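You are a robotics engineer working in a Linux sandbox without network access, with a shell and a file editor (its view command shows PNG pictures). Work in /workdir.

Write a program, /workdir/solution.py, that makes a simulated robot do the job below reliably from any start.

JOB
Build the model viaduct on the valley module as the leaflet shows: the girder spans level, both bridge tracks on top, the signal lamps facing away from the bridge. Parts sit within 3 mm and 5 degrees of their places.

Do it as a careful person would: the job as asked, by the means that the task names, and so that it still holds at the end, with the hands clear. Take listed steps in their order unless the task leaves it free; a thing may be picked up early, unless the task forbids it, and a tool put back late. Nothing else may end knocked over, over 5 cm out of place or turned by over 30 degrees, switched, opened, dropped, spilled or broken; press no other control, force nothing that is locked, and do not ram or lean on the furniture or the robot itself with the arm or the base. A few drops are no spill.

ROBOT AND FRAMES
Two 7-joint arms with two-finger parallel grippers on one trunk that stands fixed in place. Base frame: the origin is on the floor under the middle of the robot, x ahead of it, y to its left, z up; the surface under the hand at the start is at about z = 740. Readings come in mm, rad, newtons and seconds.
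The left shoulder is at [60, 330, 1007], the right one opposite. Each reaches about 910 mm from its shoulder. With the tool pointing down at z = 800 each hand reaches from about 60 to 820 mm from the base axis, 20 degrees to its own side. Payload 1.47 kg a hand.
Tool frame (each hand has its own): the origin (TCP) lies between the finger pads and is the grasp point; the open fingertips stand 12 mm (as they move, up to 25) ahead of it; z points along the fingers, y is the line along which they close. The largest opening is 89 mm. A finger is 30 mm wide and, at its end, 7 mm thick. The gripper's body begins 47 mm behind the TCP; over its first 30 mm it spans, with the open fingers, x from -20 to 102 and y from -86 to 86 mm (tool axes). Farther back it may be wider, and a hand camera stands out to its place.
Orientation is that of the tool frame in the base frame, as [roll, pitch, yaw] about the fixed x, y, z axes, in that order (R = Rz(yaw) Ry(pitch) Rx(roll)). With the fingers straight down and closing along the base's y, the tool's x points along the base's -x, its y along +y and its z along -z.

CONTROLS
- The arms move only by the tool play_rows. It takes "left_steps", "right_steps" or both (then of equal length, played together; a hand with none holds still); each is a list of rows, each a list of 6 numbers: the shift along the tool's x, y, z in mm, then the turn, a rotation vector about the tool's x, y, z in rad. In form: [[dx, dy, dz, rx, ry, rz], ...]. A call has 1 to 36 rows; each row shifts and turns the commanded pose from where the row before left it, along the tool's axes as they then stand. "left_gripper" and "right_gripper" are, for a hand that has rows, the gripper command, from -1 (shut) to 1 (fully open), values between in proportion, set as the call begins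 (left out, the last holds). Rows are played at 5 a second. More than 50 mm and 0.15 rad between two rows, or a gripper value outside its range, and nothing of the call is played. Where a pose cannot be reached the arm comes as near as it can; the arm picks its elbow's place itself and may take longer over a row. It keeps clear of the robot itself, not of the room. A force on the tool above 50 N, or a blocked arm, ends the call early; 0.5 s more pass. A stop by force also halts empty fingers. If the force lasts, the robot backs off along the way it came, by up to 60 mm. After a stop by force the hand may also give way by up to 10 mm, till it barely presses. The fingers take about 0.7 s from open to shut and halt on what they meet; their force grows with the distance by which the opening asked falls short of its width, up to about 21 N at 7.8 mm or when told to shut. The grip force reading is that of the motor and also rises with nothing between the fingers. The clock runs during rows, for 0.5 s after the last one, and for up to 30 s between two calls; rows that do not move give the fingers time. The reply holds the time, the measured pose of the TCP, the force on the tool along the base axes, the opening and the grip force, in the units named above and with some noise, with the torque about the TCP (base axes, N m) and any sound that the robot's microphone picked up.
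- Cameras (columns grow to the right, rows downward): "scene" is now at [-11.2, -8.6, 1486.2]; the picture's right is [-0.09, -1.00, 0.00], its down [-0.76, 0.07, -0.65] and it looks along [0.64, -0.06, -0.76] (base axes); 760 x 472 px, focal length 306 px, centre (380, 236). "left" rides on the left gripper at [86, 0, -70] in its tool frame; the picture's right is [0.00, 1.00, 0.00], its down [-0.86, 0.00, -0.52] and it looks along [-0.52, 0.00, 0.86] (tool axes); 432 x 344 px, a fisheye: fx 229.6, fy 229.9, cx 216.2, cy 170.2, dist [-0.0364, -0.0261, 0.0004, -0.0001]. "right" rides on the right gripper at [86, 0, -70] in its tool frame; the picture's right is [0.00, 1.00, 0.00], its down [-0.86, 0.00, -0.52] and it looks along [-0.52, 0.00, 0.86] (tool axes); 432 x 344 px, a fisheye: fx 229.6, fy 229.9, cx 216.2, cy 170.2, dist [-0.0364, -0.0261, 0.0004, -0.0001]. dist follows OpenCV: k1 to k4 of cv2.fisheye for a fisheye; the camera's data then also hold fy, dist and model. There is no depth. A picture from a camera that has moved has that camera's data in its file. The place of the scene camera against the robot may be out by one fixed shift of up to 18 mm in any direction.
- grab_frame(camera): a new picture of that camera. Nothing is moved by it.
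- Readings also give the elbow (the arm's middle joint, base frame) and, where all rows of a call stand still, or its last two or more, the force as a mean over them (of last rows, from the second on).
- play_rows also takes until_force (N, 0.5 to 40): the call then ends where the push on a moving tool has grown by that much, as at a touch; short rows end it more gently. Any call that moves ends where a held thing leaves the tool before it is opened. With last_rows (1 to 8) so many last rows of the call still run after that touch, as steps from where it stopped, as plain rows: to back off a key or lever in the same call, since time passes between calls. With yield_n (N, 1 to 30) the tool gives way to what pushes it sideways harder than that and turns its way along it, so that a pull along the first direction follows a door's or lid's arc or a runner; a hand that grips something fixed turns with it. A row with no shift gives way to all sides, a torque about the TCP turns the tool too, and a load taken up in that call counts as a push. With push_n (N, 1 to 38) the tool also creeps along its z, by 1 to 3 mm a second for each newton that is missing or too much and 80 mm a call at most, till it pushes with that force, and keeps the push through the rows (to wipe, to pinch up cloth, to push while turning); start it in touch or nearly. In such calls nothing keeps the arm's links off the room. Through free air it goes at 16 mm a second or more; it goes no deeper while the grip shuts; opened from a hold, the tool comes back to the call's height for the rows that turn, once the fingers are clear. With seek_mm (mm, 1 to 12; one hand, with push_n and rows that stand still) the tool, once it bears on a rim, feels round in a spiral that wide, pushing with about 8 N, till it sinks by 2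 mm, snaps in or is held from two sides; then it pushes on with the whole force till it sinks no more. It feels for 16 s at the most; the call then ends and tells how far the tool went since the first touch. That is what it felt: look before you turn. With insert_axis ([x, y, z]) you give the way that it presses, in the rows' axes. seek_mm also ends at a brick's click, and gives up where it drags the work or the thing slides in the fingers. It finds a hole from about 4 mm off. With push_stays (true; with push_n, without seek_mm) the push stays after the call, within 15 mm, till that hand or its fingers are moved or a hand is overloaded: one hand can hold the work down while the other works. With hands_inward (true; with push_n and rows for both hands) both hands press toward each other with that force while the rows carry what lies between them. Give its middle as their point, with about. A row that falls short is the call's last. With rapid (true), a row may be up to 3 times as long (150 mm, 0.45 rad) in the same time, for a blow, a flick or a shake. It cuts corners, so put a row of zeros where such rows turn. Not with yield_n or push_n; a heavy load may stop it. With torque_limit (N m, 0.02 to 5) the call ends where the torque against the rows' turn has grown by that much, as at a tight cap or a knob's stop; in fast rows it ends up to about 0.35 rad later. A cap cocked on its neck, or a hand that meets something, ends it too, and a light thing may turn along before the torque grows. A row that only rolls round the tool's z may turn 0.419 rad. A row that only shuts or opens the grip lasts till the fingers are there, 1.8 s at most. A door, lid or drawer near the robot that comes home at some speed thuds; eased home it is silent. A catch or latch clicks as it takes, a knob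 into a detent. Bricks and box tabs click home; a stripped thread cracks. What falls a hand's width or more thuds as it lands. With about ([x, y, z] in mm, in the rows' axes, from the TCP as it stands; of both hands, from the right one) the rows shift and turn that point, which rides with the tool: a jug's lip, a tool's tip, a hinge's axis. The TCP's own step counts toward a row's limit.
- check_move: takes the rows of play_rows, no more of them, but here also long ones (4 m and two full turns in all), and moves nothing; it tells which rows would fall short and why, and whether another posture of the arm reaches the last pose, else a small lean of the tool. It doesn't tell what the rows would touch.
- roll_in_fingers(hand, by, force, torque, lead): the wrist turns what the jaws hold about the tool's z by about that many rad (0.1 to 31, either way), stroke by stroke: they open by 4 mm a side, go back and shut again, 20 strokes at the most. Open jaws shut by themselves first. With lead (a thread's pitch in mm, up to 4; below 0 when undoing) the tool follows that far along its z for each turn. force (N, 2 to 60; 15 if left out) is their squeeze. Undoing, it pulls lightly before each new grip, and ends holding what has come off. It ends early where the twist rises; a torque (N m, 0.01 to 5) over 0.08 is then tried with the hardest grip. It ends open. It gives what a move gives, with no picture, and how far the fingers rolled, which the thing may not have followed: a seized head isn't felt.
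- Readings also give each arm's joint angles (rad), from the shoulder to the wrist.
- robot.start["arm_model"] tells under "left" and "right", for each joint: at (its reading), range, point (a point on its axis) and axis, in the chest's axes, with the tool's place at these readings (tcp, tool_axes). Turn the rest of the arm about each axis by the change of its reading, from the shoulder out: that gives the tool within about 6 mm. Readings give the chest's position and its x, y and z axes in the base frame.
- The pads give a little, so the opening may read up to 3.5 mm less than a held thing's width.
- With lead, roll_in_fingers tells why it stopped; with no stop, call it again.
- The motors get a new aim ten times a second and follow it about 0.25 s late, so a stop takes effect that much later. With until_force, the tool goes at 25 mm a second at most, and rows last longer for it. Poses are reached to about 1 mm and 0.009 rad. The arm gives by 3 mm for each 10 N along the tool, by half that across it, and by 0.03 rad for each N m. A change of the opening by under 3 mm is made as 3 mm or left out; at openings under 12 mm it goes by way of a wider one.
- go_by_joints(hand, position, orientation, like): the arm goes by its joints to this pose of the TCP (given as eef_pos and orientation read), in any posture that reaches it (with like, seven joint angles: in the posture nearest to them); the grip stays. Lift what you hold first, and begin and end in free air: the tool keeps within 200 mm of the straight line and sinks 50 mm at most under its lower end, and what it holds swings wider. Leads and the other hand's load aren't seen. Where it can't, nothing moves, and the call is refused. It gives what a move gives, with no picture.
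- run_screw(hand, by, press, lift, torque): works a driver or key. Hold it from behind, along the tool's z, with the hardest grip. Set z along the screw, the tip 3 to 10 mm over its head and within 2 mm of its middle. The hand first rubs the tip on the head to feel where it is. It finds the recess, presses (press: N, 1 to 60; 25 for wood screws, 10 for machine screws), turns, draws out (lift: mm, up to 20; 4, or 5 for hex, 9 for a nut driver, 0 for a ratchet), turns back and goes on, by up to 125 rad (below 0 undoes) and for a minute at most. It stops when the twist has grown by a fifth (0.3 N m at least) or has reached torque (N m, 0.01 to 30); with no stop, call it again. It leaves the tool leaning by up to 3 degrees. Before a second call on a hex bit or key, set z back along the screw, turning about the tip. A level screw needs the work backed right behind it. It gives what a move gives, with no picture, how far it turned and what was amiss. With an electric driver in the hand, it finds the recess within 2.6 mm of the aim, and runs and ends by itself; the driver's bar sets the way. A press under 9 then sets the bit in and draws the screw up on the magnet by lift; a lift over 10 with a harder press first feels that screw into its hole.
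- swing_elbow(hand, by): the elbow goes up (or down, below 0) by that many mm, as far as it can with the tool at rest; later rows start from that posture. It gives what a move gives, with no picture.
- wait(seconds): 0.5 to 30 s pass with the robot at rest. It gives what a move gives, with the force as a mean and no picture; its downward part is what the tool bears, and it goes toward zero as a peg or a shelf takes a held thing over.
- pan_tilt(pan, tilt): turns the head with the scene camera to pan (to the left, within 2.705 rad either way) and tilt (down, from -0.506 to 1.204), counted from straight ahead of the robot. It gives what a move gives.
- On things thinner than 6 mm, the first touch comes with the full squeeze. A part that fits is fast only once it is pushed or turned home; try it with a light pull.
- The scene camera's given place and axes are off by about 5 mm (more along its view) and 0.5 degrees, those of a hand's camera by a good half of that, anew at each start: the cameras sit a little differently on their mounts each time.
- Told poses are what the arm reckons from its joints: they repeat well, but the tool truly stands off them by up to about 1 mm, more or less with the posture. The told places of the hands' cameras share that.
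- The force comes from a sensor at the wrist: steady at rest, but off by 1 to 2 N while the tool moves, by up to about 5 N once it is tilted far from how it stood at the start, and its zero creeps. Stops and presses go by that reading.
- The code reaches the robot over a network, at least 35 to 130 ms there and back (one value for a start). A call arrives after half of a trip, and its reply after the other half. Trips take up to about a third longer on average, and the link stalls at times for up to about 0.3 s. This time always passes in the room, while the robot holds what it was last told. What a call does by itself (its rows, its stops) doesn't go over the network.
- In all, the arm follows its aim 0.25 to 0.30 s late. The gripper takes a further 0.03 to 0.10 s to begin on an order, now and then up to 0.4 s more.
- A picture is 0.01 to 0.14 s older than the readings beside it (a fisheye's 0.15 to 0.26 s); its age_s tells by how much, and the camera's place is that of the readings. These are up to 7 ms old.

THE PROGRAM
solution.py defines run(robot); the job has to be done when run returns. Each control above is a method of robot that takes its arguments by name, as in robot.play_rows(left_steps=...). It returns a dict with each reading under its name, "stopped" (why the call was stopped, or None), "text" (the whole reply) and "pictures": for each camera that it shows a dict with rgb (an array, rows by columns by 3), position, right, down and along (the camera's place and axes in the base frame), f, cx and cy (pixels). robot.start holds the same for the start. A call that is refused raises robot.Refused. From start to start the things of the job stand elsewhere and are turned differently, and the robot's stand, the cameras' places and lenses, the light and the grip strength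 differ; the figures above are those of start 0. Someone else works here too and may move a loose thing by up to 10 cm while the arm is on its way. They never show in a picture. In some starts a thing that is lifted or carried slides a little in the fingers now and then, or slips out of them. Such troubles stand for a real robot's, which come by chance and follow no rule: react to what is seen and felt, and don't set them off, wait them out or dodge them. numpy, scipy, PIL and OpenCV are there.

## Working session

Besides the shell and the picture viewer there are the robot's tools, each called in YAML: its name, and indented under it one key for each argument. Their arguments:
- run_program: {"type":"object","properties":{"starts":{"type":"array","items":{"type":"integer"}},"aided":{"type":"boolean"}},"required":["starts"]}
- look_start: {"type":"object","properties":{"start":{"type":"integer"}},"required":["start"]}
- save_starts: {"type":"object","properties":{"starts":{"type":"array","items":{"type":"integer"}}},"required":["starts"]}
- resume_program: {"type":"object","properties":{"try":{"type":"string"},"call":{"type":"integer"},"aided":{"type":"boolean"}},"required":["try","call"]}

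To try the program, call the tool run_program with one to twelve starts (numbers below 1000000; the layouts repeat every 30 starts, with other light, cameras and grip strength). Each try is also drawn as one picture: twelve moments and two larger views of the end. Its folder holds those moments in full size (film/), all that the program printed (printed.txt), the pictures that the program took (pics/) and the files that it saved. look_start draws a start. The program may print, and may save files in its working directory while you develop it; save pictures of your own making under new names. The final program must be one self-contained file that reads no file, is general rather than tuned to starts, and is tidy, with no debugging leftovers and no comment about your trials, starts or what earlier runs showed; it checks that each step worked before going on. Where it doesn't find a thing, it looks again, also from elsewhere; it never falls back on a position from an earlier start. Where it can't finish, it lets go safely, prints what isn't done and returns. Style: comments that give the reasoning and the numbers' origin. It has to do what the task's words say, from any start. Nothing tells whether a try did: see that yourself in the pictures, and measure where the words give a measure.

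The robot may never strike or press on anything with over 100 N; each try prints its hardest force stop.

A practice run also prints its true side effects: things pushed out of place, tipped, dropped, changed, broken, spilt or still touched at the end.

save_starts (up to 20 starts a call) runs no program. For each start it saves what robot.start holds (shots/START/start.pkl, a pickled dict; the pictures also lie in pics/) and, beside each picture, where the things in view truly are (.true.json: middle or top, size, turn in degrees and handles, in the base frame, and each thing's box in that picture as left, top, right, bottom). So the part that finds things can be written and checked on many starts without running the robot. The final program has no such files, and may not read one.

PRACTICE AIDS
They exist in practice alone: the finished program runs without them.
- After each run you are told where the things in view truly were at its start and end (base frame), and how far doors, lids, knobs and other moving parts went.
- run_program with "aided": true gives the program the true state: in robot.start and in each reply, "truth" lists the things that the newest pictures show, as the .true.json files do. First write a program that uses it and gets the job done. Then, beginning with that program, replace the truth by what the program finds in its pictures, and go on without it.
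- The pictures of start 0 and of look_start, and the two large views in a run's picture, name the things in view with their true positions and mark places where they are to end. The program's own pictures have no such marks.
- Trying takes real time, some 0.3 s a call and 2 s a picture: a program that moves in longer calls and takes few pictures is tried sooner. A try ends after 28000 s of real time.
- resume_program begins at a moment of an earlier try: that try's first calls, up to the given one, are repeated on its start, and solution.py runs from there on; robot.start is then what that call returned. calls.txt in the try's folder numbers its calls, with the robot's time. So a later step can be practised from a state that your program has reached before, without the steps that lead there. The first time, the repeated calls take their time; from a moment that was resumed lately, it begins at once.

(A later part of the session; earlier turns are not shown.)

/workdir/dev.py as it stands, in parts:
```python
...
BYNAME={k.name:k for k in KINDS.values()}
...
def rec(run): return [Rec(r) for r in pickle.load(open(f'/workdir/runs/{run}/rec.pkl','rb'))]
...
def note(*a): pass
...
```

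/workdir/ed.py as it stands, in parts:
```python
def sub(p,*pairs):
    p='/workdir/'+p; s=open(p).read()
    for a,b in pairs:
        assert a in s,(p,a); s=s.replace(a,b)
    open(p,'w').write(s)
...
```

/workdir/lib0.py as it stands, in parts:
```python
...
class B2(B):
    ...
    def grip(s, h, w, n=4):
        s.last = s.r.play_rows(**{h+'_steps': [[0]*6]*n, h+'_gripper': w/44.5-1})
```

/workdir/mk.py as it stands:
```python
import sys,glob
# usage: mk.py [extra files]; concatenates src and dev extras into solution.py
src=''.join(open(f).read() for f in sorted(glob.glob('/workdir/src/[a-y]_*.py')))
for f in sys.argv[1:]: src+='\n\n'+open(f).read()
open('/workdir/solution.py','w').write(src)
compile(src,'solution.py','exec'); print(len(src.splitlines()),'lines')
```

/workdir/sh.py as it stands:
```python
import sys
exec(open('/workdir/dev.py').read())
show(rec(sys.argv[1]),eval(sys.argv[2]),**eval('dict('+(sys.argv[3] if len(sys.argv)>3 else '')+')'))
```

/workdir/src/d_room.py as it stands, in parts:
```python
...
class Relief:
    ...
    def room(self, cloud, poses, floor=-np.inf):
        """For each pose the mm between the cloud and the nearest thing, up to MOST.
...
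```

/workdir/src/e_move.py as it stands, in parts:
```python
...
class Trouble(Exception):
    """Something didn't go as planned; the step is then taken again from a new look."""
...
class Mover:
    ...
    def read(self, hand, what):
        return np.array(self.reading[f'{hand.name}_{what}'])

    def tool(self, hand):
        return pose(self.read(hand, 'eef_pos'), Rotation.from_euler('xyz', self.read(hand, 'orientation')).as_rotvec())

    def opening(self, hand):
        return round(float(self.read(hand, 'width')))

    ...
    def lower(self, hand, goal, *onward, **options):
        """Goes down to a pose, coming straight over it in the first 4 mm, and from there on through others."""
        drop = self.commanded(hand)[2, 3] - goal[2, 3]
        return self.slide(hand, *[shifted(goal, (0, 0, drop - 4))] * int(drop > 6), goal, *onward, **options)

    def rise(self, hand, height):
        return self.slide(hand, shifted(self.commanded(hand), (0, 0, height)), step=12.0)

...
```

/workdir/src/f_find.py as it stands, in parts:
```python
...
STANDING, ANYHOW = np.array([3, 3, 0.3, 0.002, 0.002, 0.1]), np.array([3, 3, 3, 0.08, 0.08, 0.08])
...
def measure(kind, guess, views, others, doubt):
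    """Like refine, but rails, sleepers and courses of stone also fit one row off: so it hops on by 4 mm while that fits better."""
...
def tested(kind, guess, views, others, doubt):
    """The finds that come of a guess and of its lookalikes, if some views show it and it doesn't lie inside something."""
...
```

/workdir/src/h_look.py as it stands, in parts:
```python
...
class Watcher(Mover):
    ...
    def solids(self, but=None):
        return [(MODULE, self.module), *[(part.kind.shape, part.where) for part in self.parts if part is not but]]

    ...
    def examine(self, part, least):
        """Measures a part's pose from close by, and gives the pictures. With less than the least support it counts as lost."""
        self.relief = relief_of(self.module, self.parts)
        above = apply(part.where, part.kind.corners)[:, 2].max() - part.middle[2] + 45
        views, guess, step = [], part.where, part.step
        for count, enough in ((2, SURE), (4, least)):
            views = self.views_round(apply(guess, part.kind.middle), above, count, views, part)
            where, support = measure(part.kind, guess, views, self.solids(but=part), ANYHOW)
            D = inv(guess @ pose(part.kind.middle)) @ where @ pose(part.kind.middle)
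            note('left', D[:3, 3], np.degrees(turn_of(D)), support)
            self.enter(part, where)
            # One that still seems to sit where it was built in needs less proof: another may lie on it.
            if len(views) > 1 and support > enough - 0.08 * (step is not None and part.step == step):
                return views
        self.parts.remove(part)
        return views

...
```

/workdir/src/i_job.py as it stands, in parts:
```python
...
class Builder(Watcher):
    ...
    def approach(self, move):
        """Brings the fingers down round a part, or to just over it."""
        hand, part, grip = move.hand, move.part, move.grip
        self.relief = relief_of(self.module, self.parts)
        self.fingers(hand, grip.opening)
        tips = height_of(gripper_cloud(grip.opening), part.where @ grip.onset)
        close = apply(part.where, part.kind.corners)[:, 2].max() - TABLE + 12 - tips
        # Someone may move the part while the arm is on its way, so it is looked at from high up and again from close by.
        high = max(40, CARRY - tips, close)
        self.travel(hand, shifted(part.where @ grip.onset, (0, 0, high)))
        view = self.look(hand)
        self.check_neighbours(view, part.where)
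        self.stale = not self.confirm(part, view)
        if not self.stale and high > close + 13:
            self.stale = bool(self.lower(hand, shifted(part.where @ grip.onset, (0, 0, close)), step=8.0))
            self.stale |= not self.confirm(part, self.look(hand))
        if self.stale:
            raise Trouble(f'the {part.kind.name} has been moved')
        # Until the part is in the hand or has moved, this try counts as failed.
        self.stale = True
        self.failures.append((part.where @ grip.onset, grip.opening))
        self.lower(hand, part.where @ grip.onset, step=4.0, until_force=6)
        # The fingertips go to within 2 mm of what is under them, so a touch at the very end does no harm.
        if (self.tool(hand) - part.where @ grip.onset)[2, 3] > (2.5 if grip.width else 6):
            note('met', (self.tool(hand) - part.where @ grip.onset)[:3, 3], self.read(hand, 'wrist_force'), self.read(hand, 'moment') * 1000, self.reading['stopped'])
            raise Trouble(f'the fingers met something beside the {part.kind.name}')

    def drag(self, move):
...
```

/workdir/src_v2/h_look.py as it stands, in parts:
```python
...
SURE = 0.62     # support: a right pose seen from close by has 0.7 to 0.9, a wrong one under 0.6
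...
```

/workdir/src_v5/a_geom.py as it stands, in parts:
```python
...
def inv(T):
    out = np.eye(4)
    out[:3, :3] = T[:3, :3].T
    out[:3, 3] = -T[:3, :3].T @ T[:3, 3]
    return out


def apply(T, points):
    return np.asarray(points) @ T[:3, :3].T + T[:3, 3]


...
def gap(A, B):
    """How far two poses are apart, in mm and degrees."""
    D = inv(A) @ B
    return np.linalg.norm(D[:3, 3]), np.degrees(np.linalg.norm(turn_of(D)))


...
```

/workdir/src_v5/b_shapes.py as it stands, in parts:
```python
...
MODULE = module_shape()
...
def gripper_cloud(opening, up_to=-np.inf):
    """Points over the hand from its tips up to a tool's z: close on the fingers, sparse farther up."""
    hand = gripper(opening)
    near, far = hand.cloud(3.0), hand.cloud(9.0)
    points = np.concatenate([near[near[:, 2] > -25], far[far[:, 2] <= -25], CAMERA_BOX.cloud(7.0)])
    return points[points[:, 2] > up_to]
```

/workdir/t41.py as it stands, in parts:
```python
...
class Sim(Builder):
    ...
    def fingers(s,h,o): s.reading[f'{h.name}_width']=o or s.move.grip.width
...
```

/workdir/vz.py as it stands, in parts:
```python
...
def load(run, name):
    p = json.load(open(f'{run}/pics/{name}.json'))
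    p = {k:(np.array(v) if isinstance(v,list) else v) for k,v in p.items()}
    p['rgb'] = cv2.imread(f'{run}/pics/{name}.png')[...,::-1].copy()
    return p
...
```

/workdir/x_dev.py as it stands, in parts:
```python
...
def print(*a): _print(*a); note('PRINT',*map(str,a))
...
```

```bash
cd /workdir; python3 notes.py 041_start48 041_start49 | cut -c1-2500; grep -n -A32 "MOVE girder span" runs/041_start49/notes.txt | awk '/met/ && !f {f=NR} {a[NR]=$0} END{for(i=f-12;i<f+75;i++) print a[i]}' | grep -v "found .* \[-*0.0 -*0.0 1.0\]$" | grep -v built | cut -c1-330
```

```text
start48: <S > . <the abutment slipped out of the fingers#24> <S > . abur24/10T#51 SLID['0.2 1.0 -2.5'] LEFT(-0.2 2.7 0.7|-0.2 0.4 -0.1|0.73) . . . . girl28/10#84 stuck 12@24.5,12@24.8 . girr28/0#102 stuck 12@19.5 SLID['0.1 -0.3 1.8'] . <the girder span slipped out of the fingers#114> <S > girr3/10T#134 <something lies where the girder span was to stand#139> <S gir[0.8 0.8]0.31T 0.34 0.32> girr28/10T#167 near 0.1 <the girder span has been moved#171> <S gir0.85[-0.1,-1.0,-0.1] 0.79> girr20/7T#196 SLID['-0.7 1.7 -0.0'] girr20/45T#203 <the girder span slipped out of the fingers#206> <S gir0.86[-0.0,1.0,0.0] 0.81> girr20/45T#228 LEFT(1.3 -2.7 -1.3|2.8 -0.0 -0.2|0.65) girr28/45T#234 conf [0.43, 0.48] hold 0.36 LEFT(-0.7 -1.8 1.7|0.7 0.4 0.4|0.55) LEFT(-0.5 -1.3 0.2|-0.5 0.1 0.0|0.57) girr28/0#242 hold 0.41 LEFT(-0.4 -0.2 -0.0|1.1 -0.2 0.3|0.51) LEFT(-0.3 -0.3 0.1|0.7 -0.1 0.3|0.51) <the girder span did not stay where it was put#252> <S gir0.67[0.0,0.0,-1.0] 0.87> girr28/45T#274 LEFT(-0.8 0.1 3.2|-0.6 0.0 0.1|0.85) girl28/30T#279 girr28/0#285 SLID['0.5 0.2 1.6'] . brir31/0#301 SLID['-0.2 -0.3 -2.3'] brir31/0#308 SLID['0.3 0.2 -2.3'] . sigr14/0#323 stuck 6.7,6.4,6.7,7.0 <S >
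start49: <S > abul24/10T#21 . abur38/0T#34 abur38/10#40 stuck 6.9 shor38/10#48 SLID['0.3 0.7 -1.5'] . . . . . . <the fingers met something beside the girder span#94> <S > girr3/0T#114 conf [0.57, 0.43] <the fingers met something beside the girder span#116> <S abu[3.4 2.8]0.51F sho[2.8 1.9]0.44T tal[2.1 1.5]0.30T med[0.9 0.7]0.28T gir[1.0 1.7]0.23T gir[2.0 5.7]0.33F gir[0.2 1.5]0.21T med0.79[0.5,-0.2,0.8] 0.56 0.46 0.47 0.49 0.54 0.57 0.46 0.43 0.81 0.52 0.65 0.44 0.40 0.82 0.78 0.68> girl28/0T#168 LEFT(2.1 -2.0 3.1|0.8 1.2 -0.7|0.68) LEFT(-7.0 -2.6 -3.1|2.4 3.0 1.3|0.81) . girl28/0T#197 LEFT(5.9 -0.8 -0.4|-0.5 7.1 -0.2|0.70) . medr38/16#216 SLID['-2.3 1.4 -2.0', '2.2 0.2 1.5'] . . girl3/30T#240 . girr3/10T#254 near 0.17 <the girder span has been moved#255> <S gir0.62[-0.9,0.3,0.2] gir0.47[1.0,-0.1,0.2] gir0.62[0.0,0.8,0.6] P P P P P P 0.43 0.47 0.59 0.46 0.62 0.63> abur38/0T#305 LEFT(-0.5 -1.8 1.2|-5.2 0.2 -1.4|0.66) . <no girder span lies within reach#321> <S gir0.65[-1.0,0.1,0.0] gir0.67[-0.0,-1.0,-0.2] P P P 0.50 0.50 0.79 0.88> <no girder span lies within reach#349> <S gir0.63[-1.0,-0.0,0.0] gir0.63[0.0,1.0,-0.2] P P P 0.50 0.50 0.71 0.71> <no girder span lies within reach#376> <S gir0.63[1.0,0.0,0.1] gir0.67[0.0,-0.9,-0.4] P P P 0.50 0.50 0.69 0.73> <no girder span lies within reach> <Not done: step 9 (girder span).> <Not done: step 10 (bridge track).> <Not done: step 11 (bridge track).> <Not done: step 12 (signal).> <Not done: step 13 (signal).>
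78-  down -1.50 [0.4 0.1 -0.2] False [-0.5 0.4 3.0] [30.0 50.0 30.0] | #82 | #83
79-  left [-0.0 -0.2 -0.5] [-0.1 -0.0 0.2] 0.81
80:MOVE girder span right 0.36 28 0.01 True 564.70 | #84 | near girder span 0.87 | near girder span 0.86 | near bridge track 0.81
81-  confirm girder span [0.3 0.1] 0.87 | #85
82-  confirm girder span [0.5 0.1] 0.82
83-  shut 28.00 24.80 [-0.5 0.0 -0.4] | #86 | hold [-0.2 -0.3 0.3] [0.1 -0.4 -0.5] 0.80  | #87 | hold [-0.2 -0.4 0.5] [0.0 -0.7 -0.4] 0.78  | off [-0.7 0.0 35.9] [2.4 -12.4 -3.4]
84-  down 30 [-0.6 0.2 30.5] False [-0.6 0.1 -0.9] [0.0 -100.0 0.0] | #88 | hold [-0.1 -0.2 0.2] [-0.1 -0.6 -0.3] 0.78  | off [0.1 0.7 30.3] [0.1 -11.2 -1.2]
85-  down 12 [-0.1 0.5 13.3] False [0.0 0.2 -1.1] [-20.0 0.0 0.0] | #89 | hold [-0.4 -0.6 0.2] [0.1 -0.7 -0.2] 0.77  | off [0.4 0.0 13.3] [3.4 -11.6 0.1]
86-  down -1.50 [0.1 0.3 0.8] False [-1.0 0.1 1.0] [-110.0 -100.0 -10.0] | #90 | #91
87-  left [-0.1 -0.1 0.0] [0.3 0.2 -0.1] 0.87
88:MOVE girder span right 2.49 3.10 10.03 True 616.80 | #92 | near girder span 0.86 | near bridge track 0.84
89-  confirm girder span [0.5 0.0] 0.86 | #93
90-  confirm girder span [0.3 0.2] 0.82 | met [0.1 0.7 5.3] [-0.8 -0.3 -0.5] [40.0 -140.0 20.0] stopped in row 8 (right hand): the force on the tool changed by as much as was asked; the commanded pose now lies on the row's line, as far along as the tool got
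91-PRINT the fingers met something beside the girder span | #94 | #95 | #96 | #97 | #98 | #99 | #100 | #101 | #102 | #103 | #104 | #105 | #106 | #107 | #108 | #109 | #110 | #111 | #112 | #113
92-survey 20 [647.6 -39.6] -0.00 0.84
106:MOVE girder span right 5.15 3.10 0.05 False 708.50 | #114 | near signal 0.75 | near girder span 0.52 | near bridge track 0.82
107-  confirm girder span [0.7 1.4] 0.57 | #115
108-  confirm girder span [1.5 0.6] 0.43 | met [-0.2 -0.3 31.6] [-0.8 0.0 0.3] [30.0 -110.0 10.0] stopped in row 3 (right hand): the force on the tool changed by as much as was asked; the commanded pose now lies on the row's line, as far along as the tool got
109-PRINT the fingers met something beside the girder span | #116 | #117 | #118 | #119 | #120 | #121 | #122 | #123 | #124 | #125
110-PRINT call 491 ['heard: thud'] | #126 | #127 | #128 | #129 | #130 | #131 | #132 | #133 | #134 | #135
111-survey 20 [647.6 -39.6] -0.00 0.82
118-  left [-1.9 -3.6 0.0] [-2.1 -1.4 -2.2] 0.56 | #138 | #139
119-  left [-0.3 -1.6 -8.9] [3.2 -3.5 -5.3] 0.46
122-  left [0.3 4.4 1.4] [7.7 -0.3 -1.3] 0.47 | #142 | #143
123-  left [-0.3 3.0 -1.0] [4.1 -9.6 0.1] 0.49
125-  left [-6.5 1.3 -2.9] [5.3 -0.5 -0.9] 0.54 | #146 | #147
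126-  left [-7.7 1.9 -2.6] [-0.9 -9.1 0.4] 0.57
128-  left [-1.1 -5.5 4.2] [9.4 0.8 -1.7] 0.46 | #150 | #151
129-  left [-7.8 0.4 0.1] [1.9 -6.1 -0.8] 0.43
131-  left [-13.8 -0.3 6.6] [-0.4 -4.0 -2.5] 0.81
133-  left [-4.3 7.4 -0.8] [1.3 -1.1 -0.9] 0.52 | #156 | #157
134-  left [-6.1 3.1 5.5] [-2.3 -2.4 -1.7] 0.65
136-  left [7.9 4.7 2.4] [-8.2 0.9 -1.9] 0.44 | #160 | #161
137-  left [6.8 4.8 3.0] [-2.3 -0.4 -0.9] 0.40
--
145:MOVE girder span left 0.34 28 0.29 False 1053.20 | #168 | near girder span 0.73 | near girder span 0.66 | near bridge track 0.70 | near abutment 0.47
146-  confirm girder span [0.3 0.1] 0.75
147-  shut 28.00 24.70 [0.3 0.4 -0.1] | #169 | hold [-0.1 -0.6 0.5] [-0.0 -0.1 0.3] 0.66  | #170 | hold [0.2 0.7 0.4] [-0.1 -0.4 0.1] 0.75  | near girder span 0.69 | near bridge track 0.78 | near bridge track 0.74 | near girder span 0.69 | off [-0.1 0.8 115.5] [-3.5 -4.9 2.3]
148-  down [0.6 0.3 0.6] | #171 | #172
149-  left [-0.1 0.3 0.3] [-0.1 -0.2 0.1] 0.87 | #173 | #174
150-  left [2.1 -2.0 3.1] [0.8 1.2 -0.7] 0.68 | #175 | #176
151-  left [-7.0 -2.6 -3.1] [2.4 3.0 1.3] 0.81 | #177 | #178
152-  left [-0.0 -0.5 0.3] [-0.1 -0.5 -0.2] 0.77 | #179 | #180
153-  left [0.7 -0.1 -0.0] [-0.1 1.8 -0.4] 0.76 | #181 | #182
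154-  left [-0.1 -0.1 -0.6] [0.4 -0.2 -0.3] 0.71
155-MOVE abutment left 0.83 38 0.14 True 1146.70 | #183 | near signal 0.64 | near bridge track 0.67 | near abutment 0.85 | near short pier 0.71
156-  confirm abutment [0.4 0.3] 0.85
157-  shut 38.00 25.10 [0.8 -0.4 -0.4] | #184 | hold [0.0 -0.4 0.4] [0.0 -0.4 0.0] 0.76  | #185 | hold [-0.4 -0.6 0.6] [-0.0 -0.5 0.1] 0.78  | off [-0.4 -0.7 70.7] [-3.0 -11.1 -1.6]
158-  down 15 [-0.1 -0.2 14.9] False [0.5 -0.1 -0.4] [30.0 90.0 20.0] | #186 | hold [-0.4 -0.6 0.6] [0.1 -0.3 0.0] 0.78  | off [-0.2 0.1 14.2] [-1.7 -5.7 -2.1]
159-  down -1.50 [0.5 -0.4 0.5] False [-1.4 0.3 3.2] [60.0 70.0 30.0] | #187 | #188
160-  left [0.0 -0.4 0.1] [-0.1 0.3 -0.2] 0.76 | #189 | #190
161-  left [0.0 0.8 -0.8] [0.6 1.0 0.4] 0.70 | #191 | #192
162-  left [0.9 -0.2 -0.1] [0.1 -0.1 -0.0] 0.82 | #193 | #194
163-  left [-0.4 -0.3 0.0] [0.3 -0.6 -0.1] 0.79 | #195 | #196
164-  left [0.4 0.1 -1.2] [-0.2 -0.5 -0.6] 0.77
165:MOVE girder span left 1.36 28 0.46 False 1221.00 | #197 | near girder span 0.80 | near bridge track 0.62 | near medium pier 0.81 | near short pier 0.68 | near girder span 0.72
166-  confirm girder span [0.1 0.0] 0.80
167-  shut 28.00 24.90 [0.3 0.3 0.1] | #198 | hold [0.4 -0.5 -0.1] [0.3 0.1 -0.0] 0.73  | #199 | hold [0.6 0.5 -0.5] [0.2 0.1 0.1] 0.79  | off [0.1 0.5 115.4] [1.5 1.4 -1.6]
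168-  down [0.2 -0.3 0.9] | #200 | #201
169-  left [0.6 -0.1 -0.3] [-0.2 0.1 -0.0] 0.85 | #202 | #203
```

```bash
cd /workdir && OMP_NUM_THREADS=1 python3 sh.py 041_start49 "[92,93,104,114,115,116,125,126,127]" "s=1.2,n=3"; sed -n '/^38[0-9] /,/^392 /p' runs/041_start49/calls.txt | tr '\n' ';'; sed -n '92,106p' runs/041_start49/notes.txt | cut -c1-150
```

```text
380 623.4 s grab_frame;381 626.2 s play_rows;382 627.3 s wait;383 627.3 s grab_frame;384 629.6 s play_rows;385 631.2 s wait;386 633.6 s play_rows;387 635.6 s go_by_joints;388 638.4 s go_by_joints;389 639.4 s wait;390 639.5 s grab_frame;391 640.9 s go_by_joints;392 641.9 s wait;survey 20 [647.6 -39.6] -0.00 0.84
  found signal 0.84 [556.9 -316.7 740.4] [-0.0 0.0 1.0]
  found girder span 0.81 [544.9 -225.1 739.8] [-0.0 0.0 1.0]
  found signal 0.78 [506.7 206.5 740.4] [0.0 -0.0 1.0]
  found bridge track 0.72 [473.5 -147.6 740.6] [0.0 -0.0 1.0]
  found bridge track 0.71 [489.2 58.4 740.5] [0.0 0.0 1.0]
  built abutment [1.9 1.7] 0.70 True
  built abutment [2.1 1.9] 0.79 True
  built short pier [1.0 0.6] 0.69 True
  built tall pier [1.7 1.4] 0.69 True
  built medium pier [0.7 0.7] 0.76 True
  built girder span [0.3 0.6] 0.74 True
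  built girder span [0.3 0.6] 0.76 True
  built girder span [0.3 0.6] 0.84 True
MOVE girder span right 5.15 3.10 0.05 False 708.50 | #114 | near signal 0.75 | near girder span 0.52 | near bridge track 0.82
```

View /workdir/v/a.png

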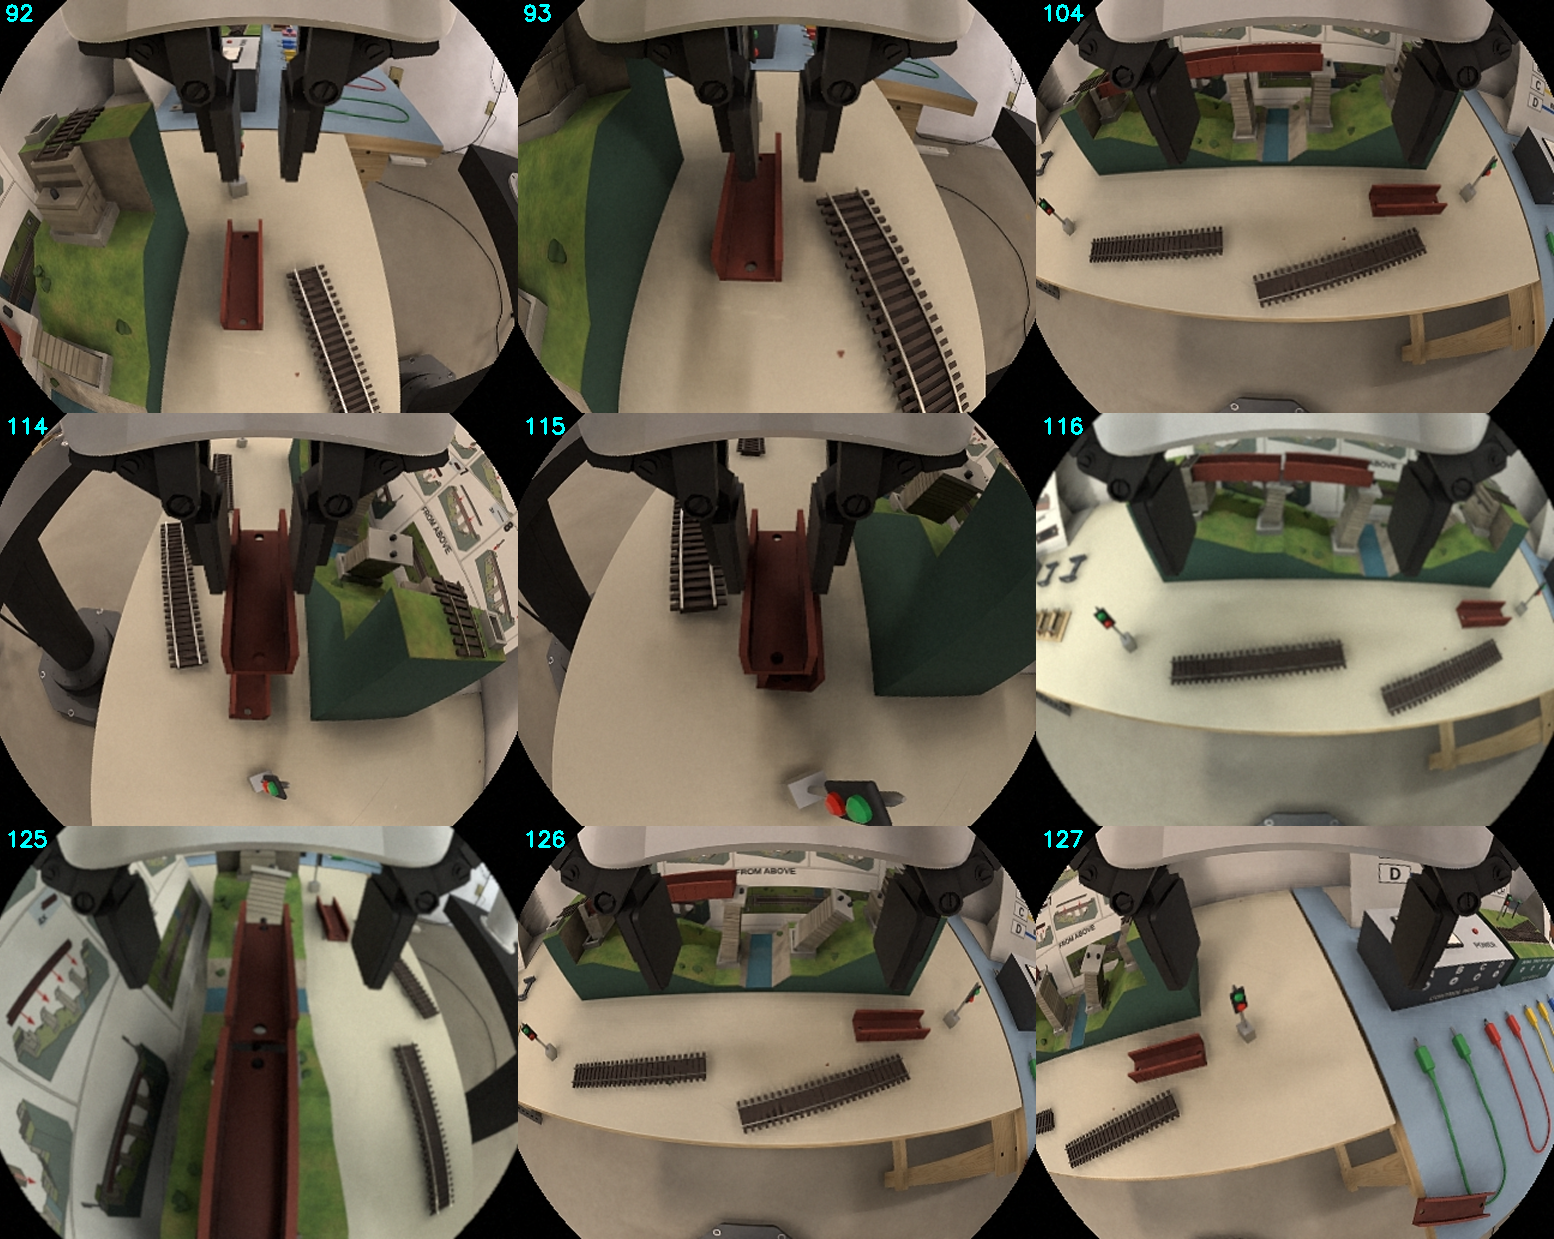

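```bash
cd /workdir && OMP_NUM_THREADS=1 python3 sh.py 041_start48 "[134,136,228,230,231,232,233,234,235]" "s=1.1,n=3"; grep -A8 "#228 " runs/041_start48/notes.txt | cut -c1-400
```

```text
MOVE girder span right 5.41 20 45.07 False 1422.20 | #228 | near girder span 0.91 | near bridge track 0.75
  confirm girder span [0.6 0.4] 0.90 | #229
  confirm girder span [0.6 0.4] 0.91
  shut 20.00 28.00 [-0.3 -0.1 -1.2] | #230 | hold [0.8 -0.6 -0.1] [-0.0 0.1 0.1] 0.82  | #231 | hold [0.1 -0.7 -0.5] [-0.0 -0.1 0.1] 0.76  | near girder span 0.86 | off [115.0 -0.7 -0.0] [-5.7 -7.0 1.1]
  down [1.1 0.2 -0.4] | #232 | #233
  left [1.3 -2.7 -1.3] [2.8 -0.0 -0.2] 0.65
MOVE girder span right 2.97 28 45.04 False 1474.20 | #234 | near girder span 0.66 | near bridge track 0.82 | near girder span 0.43
  confirm girder span [0.2 0.0] 0.43 | #235
  confirm girder span [0.3 0.2] 0.48
```

View /workdir/v/a.png

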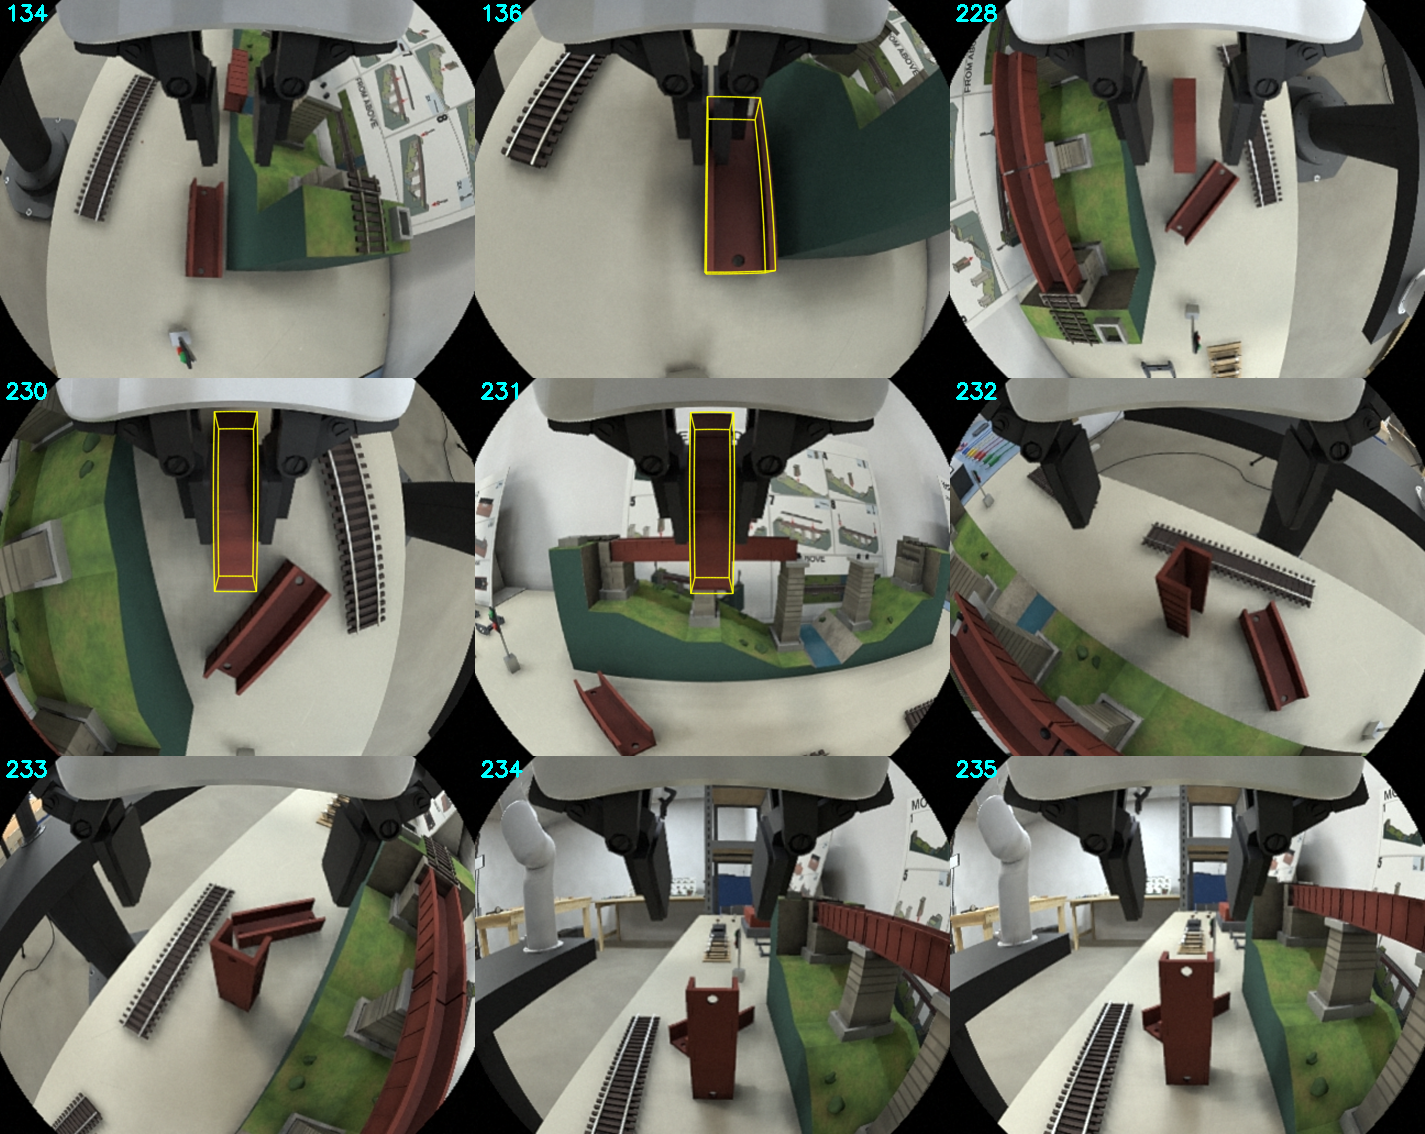

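```bash
cd /workdir && cat > e1.py <<'EOF'
from ed import *
sub('src/i_job.py',
('''        self.fingers(hand, grip.opening)
        tips = ''','''        # As they narrow, the fingertips swing 13 mm forward and in over whatever stands between them.
        if min(self.relief.room(gripper_cloud(opening), self.tool(hand))[0] for opening in (0, 30, 60)) < 8:
            self.rise(hand, 30)
        self.fingers(hand, grip.opening)
        if self.opening(hand) > grip.opening + 4:
            self.fingers(hand, 89)
            self.stale = True
            raise Trouble(f'something is between the {hand.name} fingers')
        tips = '''),
('''        self.lower(hand, part.where @ grip.onset, step=4.0, until_force=6)
        # The fingertips go to within 2 mm of what is under them, so a touch at the very end does no harm.
        if (self.tool(hand) - part.where @ grip.onset)[2, 3] > (2.5 if grip.width else 6):
            note('met', (self.tool(hand) - part.where @ grip.onset)[:3, 3], self.read(hand, 'wrist_force'), self.read(hand, 'moment') * 1000, self.reading['stopped'])
            raise Trouble(f'the fingers met something beside the {part.kind.name}')
''','''        # A mere graze also stops the hand, so it goes on once more, slowly.
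        for step in (4.0, 1.2):
            self.lower(hand, part.where @ grip.onset, step=step, until_force=6)
            # The fingertips go to within 2 mm of what is under them, so a touch at the very end does no harm.
            if (self.tool(hand) - part.where @ grip.onset)[2, 3] < (2.5 if grip.width else 6):
                return
            note('met', (self.tool(hand) - part.where @ grip.onset)[:3, 3], self.read(hand, 'wrist_force'), self.read(hand, 'moment') * 1000)
        raise Trouble(f'the fingers met something beside the {part.kind.name}')
'''))
sub('src/h_look.py',
('''            D = inv(guess''','''            # A fallen part, and a span most of all, is easily taken for one turned the other way.
            if where[2, 2] < 0.9 or (part.kind.overturns and support < SURE):
                for find in tested(part.kind, where, views, self.solids(but=part), ANYHOW):
                    if find.support > support + 0.04:
                        note('flipped', support, find.support)
                        support, _, where = find
            D = inv(guess'''))
EOF
python3 e1.py; cat > t42.py <<'EOF'
exec(open('/workdir/dev.py').read())
R=rec('041_start48')
for idx,j in (((232,233),232),((226,227),226),((238,239),238),((194,195),194)):
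    V=[R[i]['view'] for i in idx]; r=R[j]; M=r['module']
    P=[(BYNAME[a],w) for a,w,b in r['parts']]; c=np.mean([v.tool[:3,3] for v in V],0)
    k,w=min(P,key=lambda p:np.linalg.norm((apply(p[1],p[0].middle)-c)[:2])); O=[(MODULE,M)]+[(a.shape,b) for a,b in P if b is not w]
    w2,s=measure(k,w,V,O,ANYHOW)
    print(idx,k.name,round(s,2),w2[2,:3],[(round(f.support,2),int(gap(f.where,w2)[1])) for f in tested(k,w2,V,O,ANYHOW)])
print(collections.Counter(int(round(abs(float(l.split()[1])-int(n)))) for l,n in []))
EOF
OMP_NUM_THREADS=1 python3 t42.py; python3 - <<'EOF'
import pickle,glob,collections
c=collections.Counter()
for f in glob.glob('/workdir/runs/041*/rec.pkl'):
    for r in pickle.load(open(f,'rb')):
        if not r['held']: c[r['opening']]+=1
print(sorted(c.items()))
EOF
```

```text
(232, 233) girder span 0.66 [ 1.  0. -0.] [(np.float64(0.66), 0), (np.float64(0.81), 179)]
(226, 227) girder span 0.78 [-0.  1.  0.] [(np.float64(0.78), 0), (np.float64(0.73), 179)]
(238, 239) girder span 0.56 [0. 0. 1.] [(np.float64(0.56), 0), (np.float64(0.7), 179)]
(194, 195) girder span 0.78 [-0.1 -1.  -0.1] [(np.float64(0.78), 0), (np.float64(0.67), 179)]
Counter()
[(16, 8), (17, 17), (28, 30), (34, 4), (37, 2), (38, 20), (39, 2), (42, 69), (44, 7), (45, 21), (52, 85), (88, 168), (89, 854)]
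```

```bash
cd /workdir && python3 mk.py x_dev.py && rm -rf src_v5 && cp -r src src_v5 && df -h . | tail -1
```

```text
2076 lines
/dev/vda        252G   12G   70G  14% /
```

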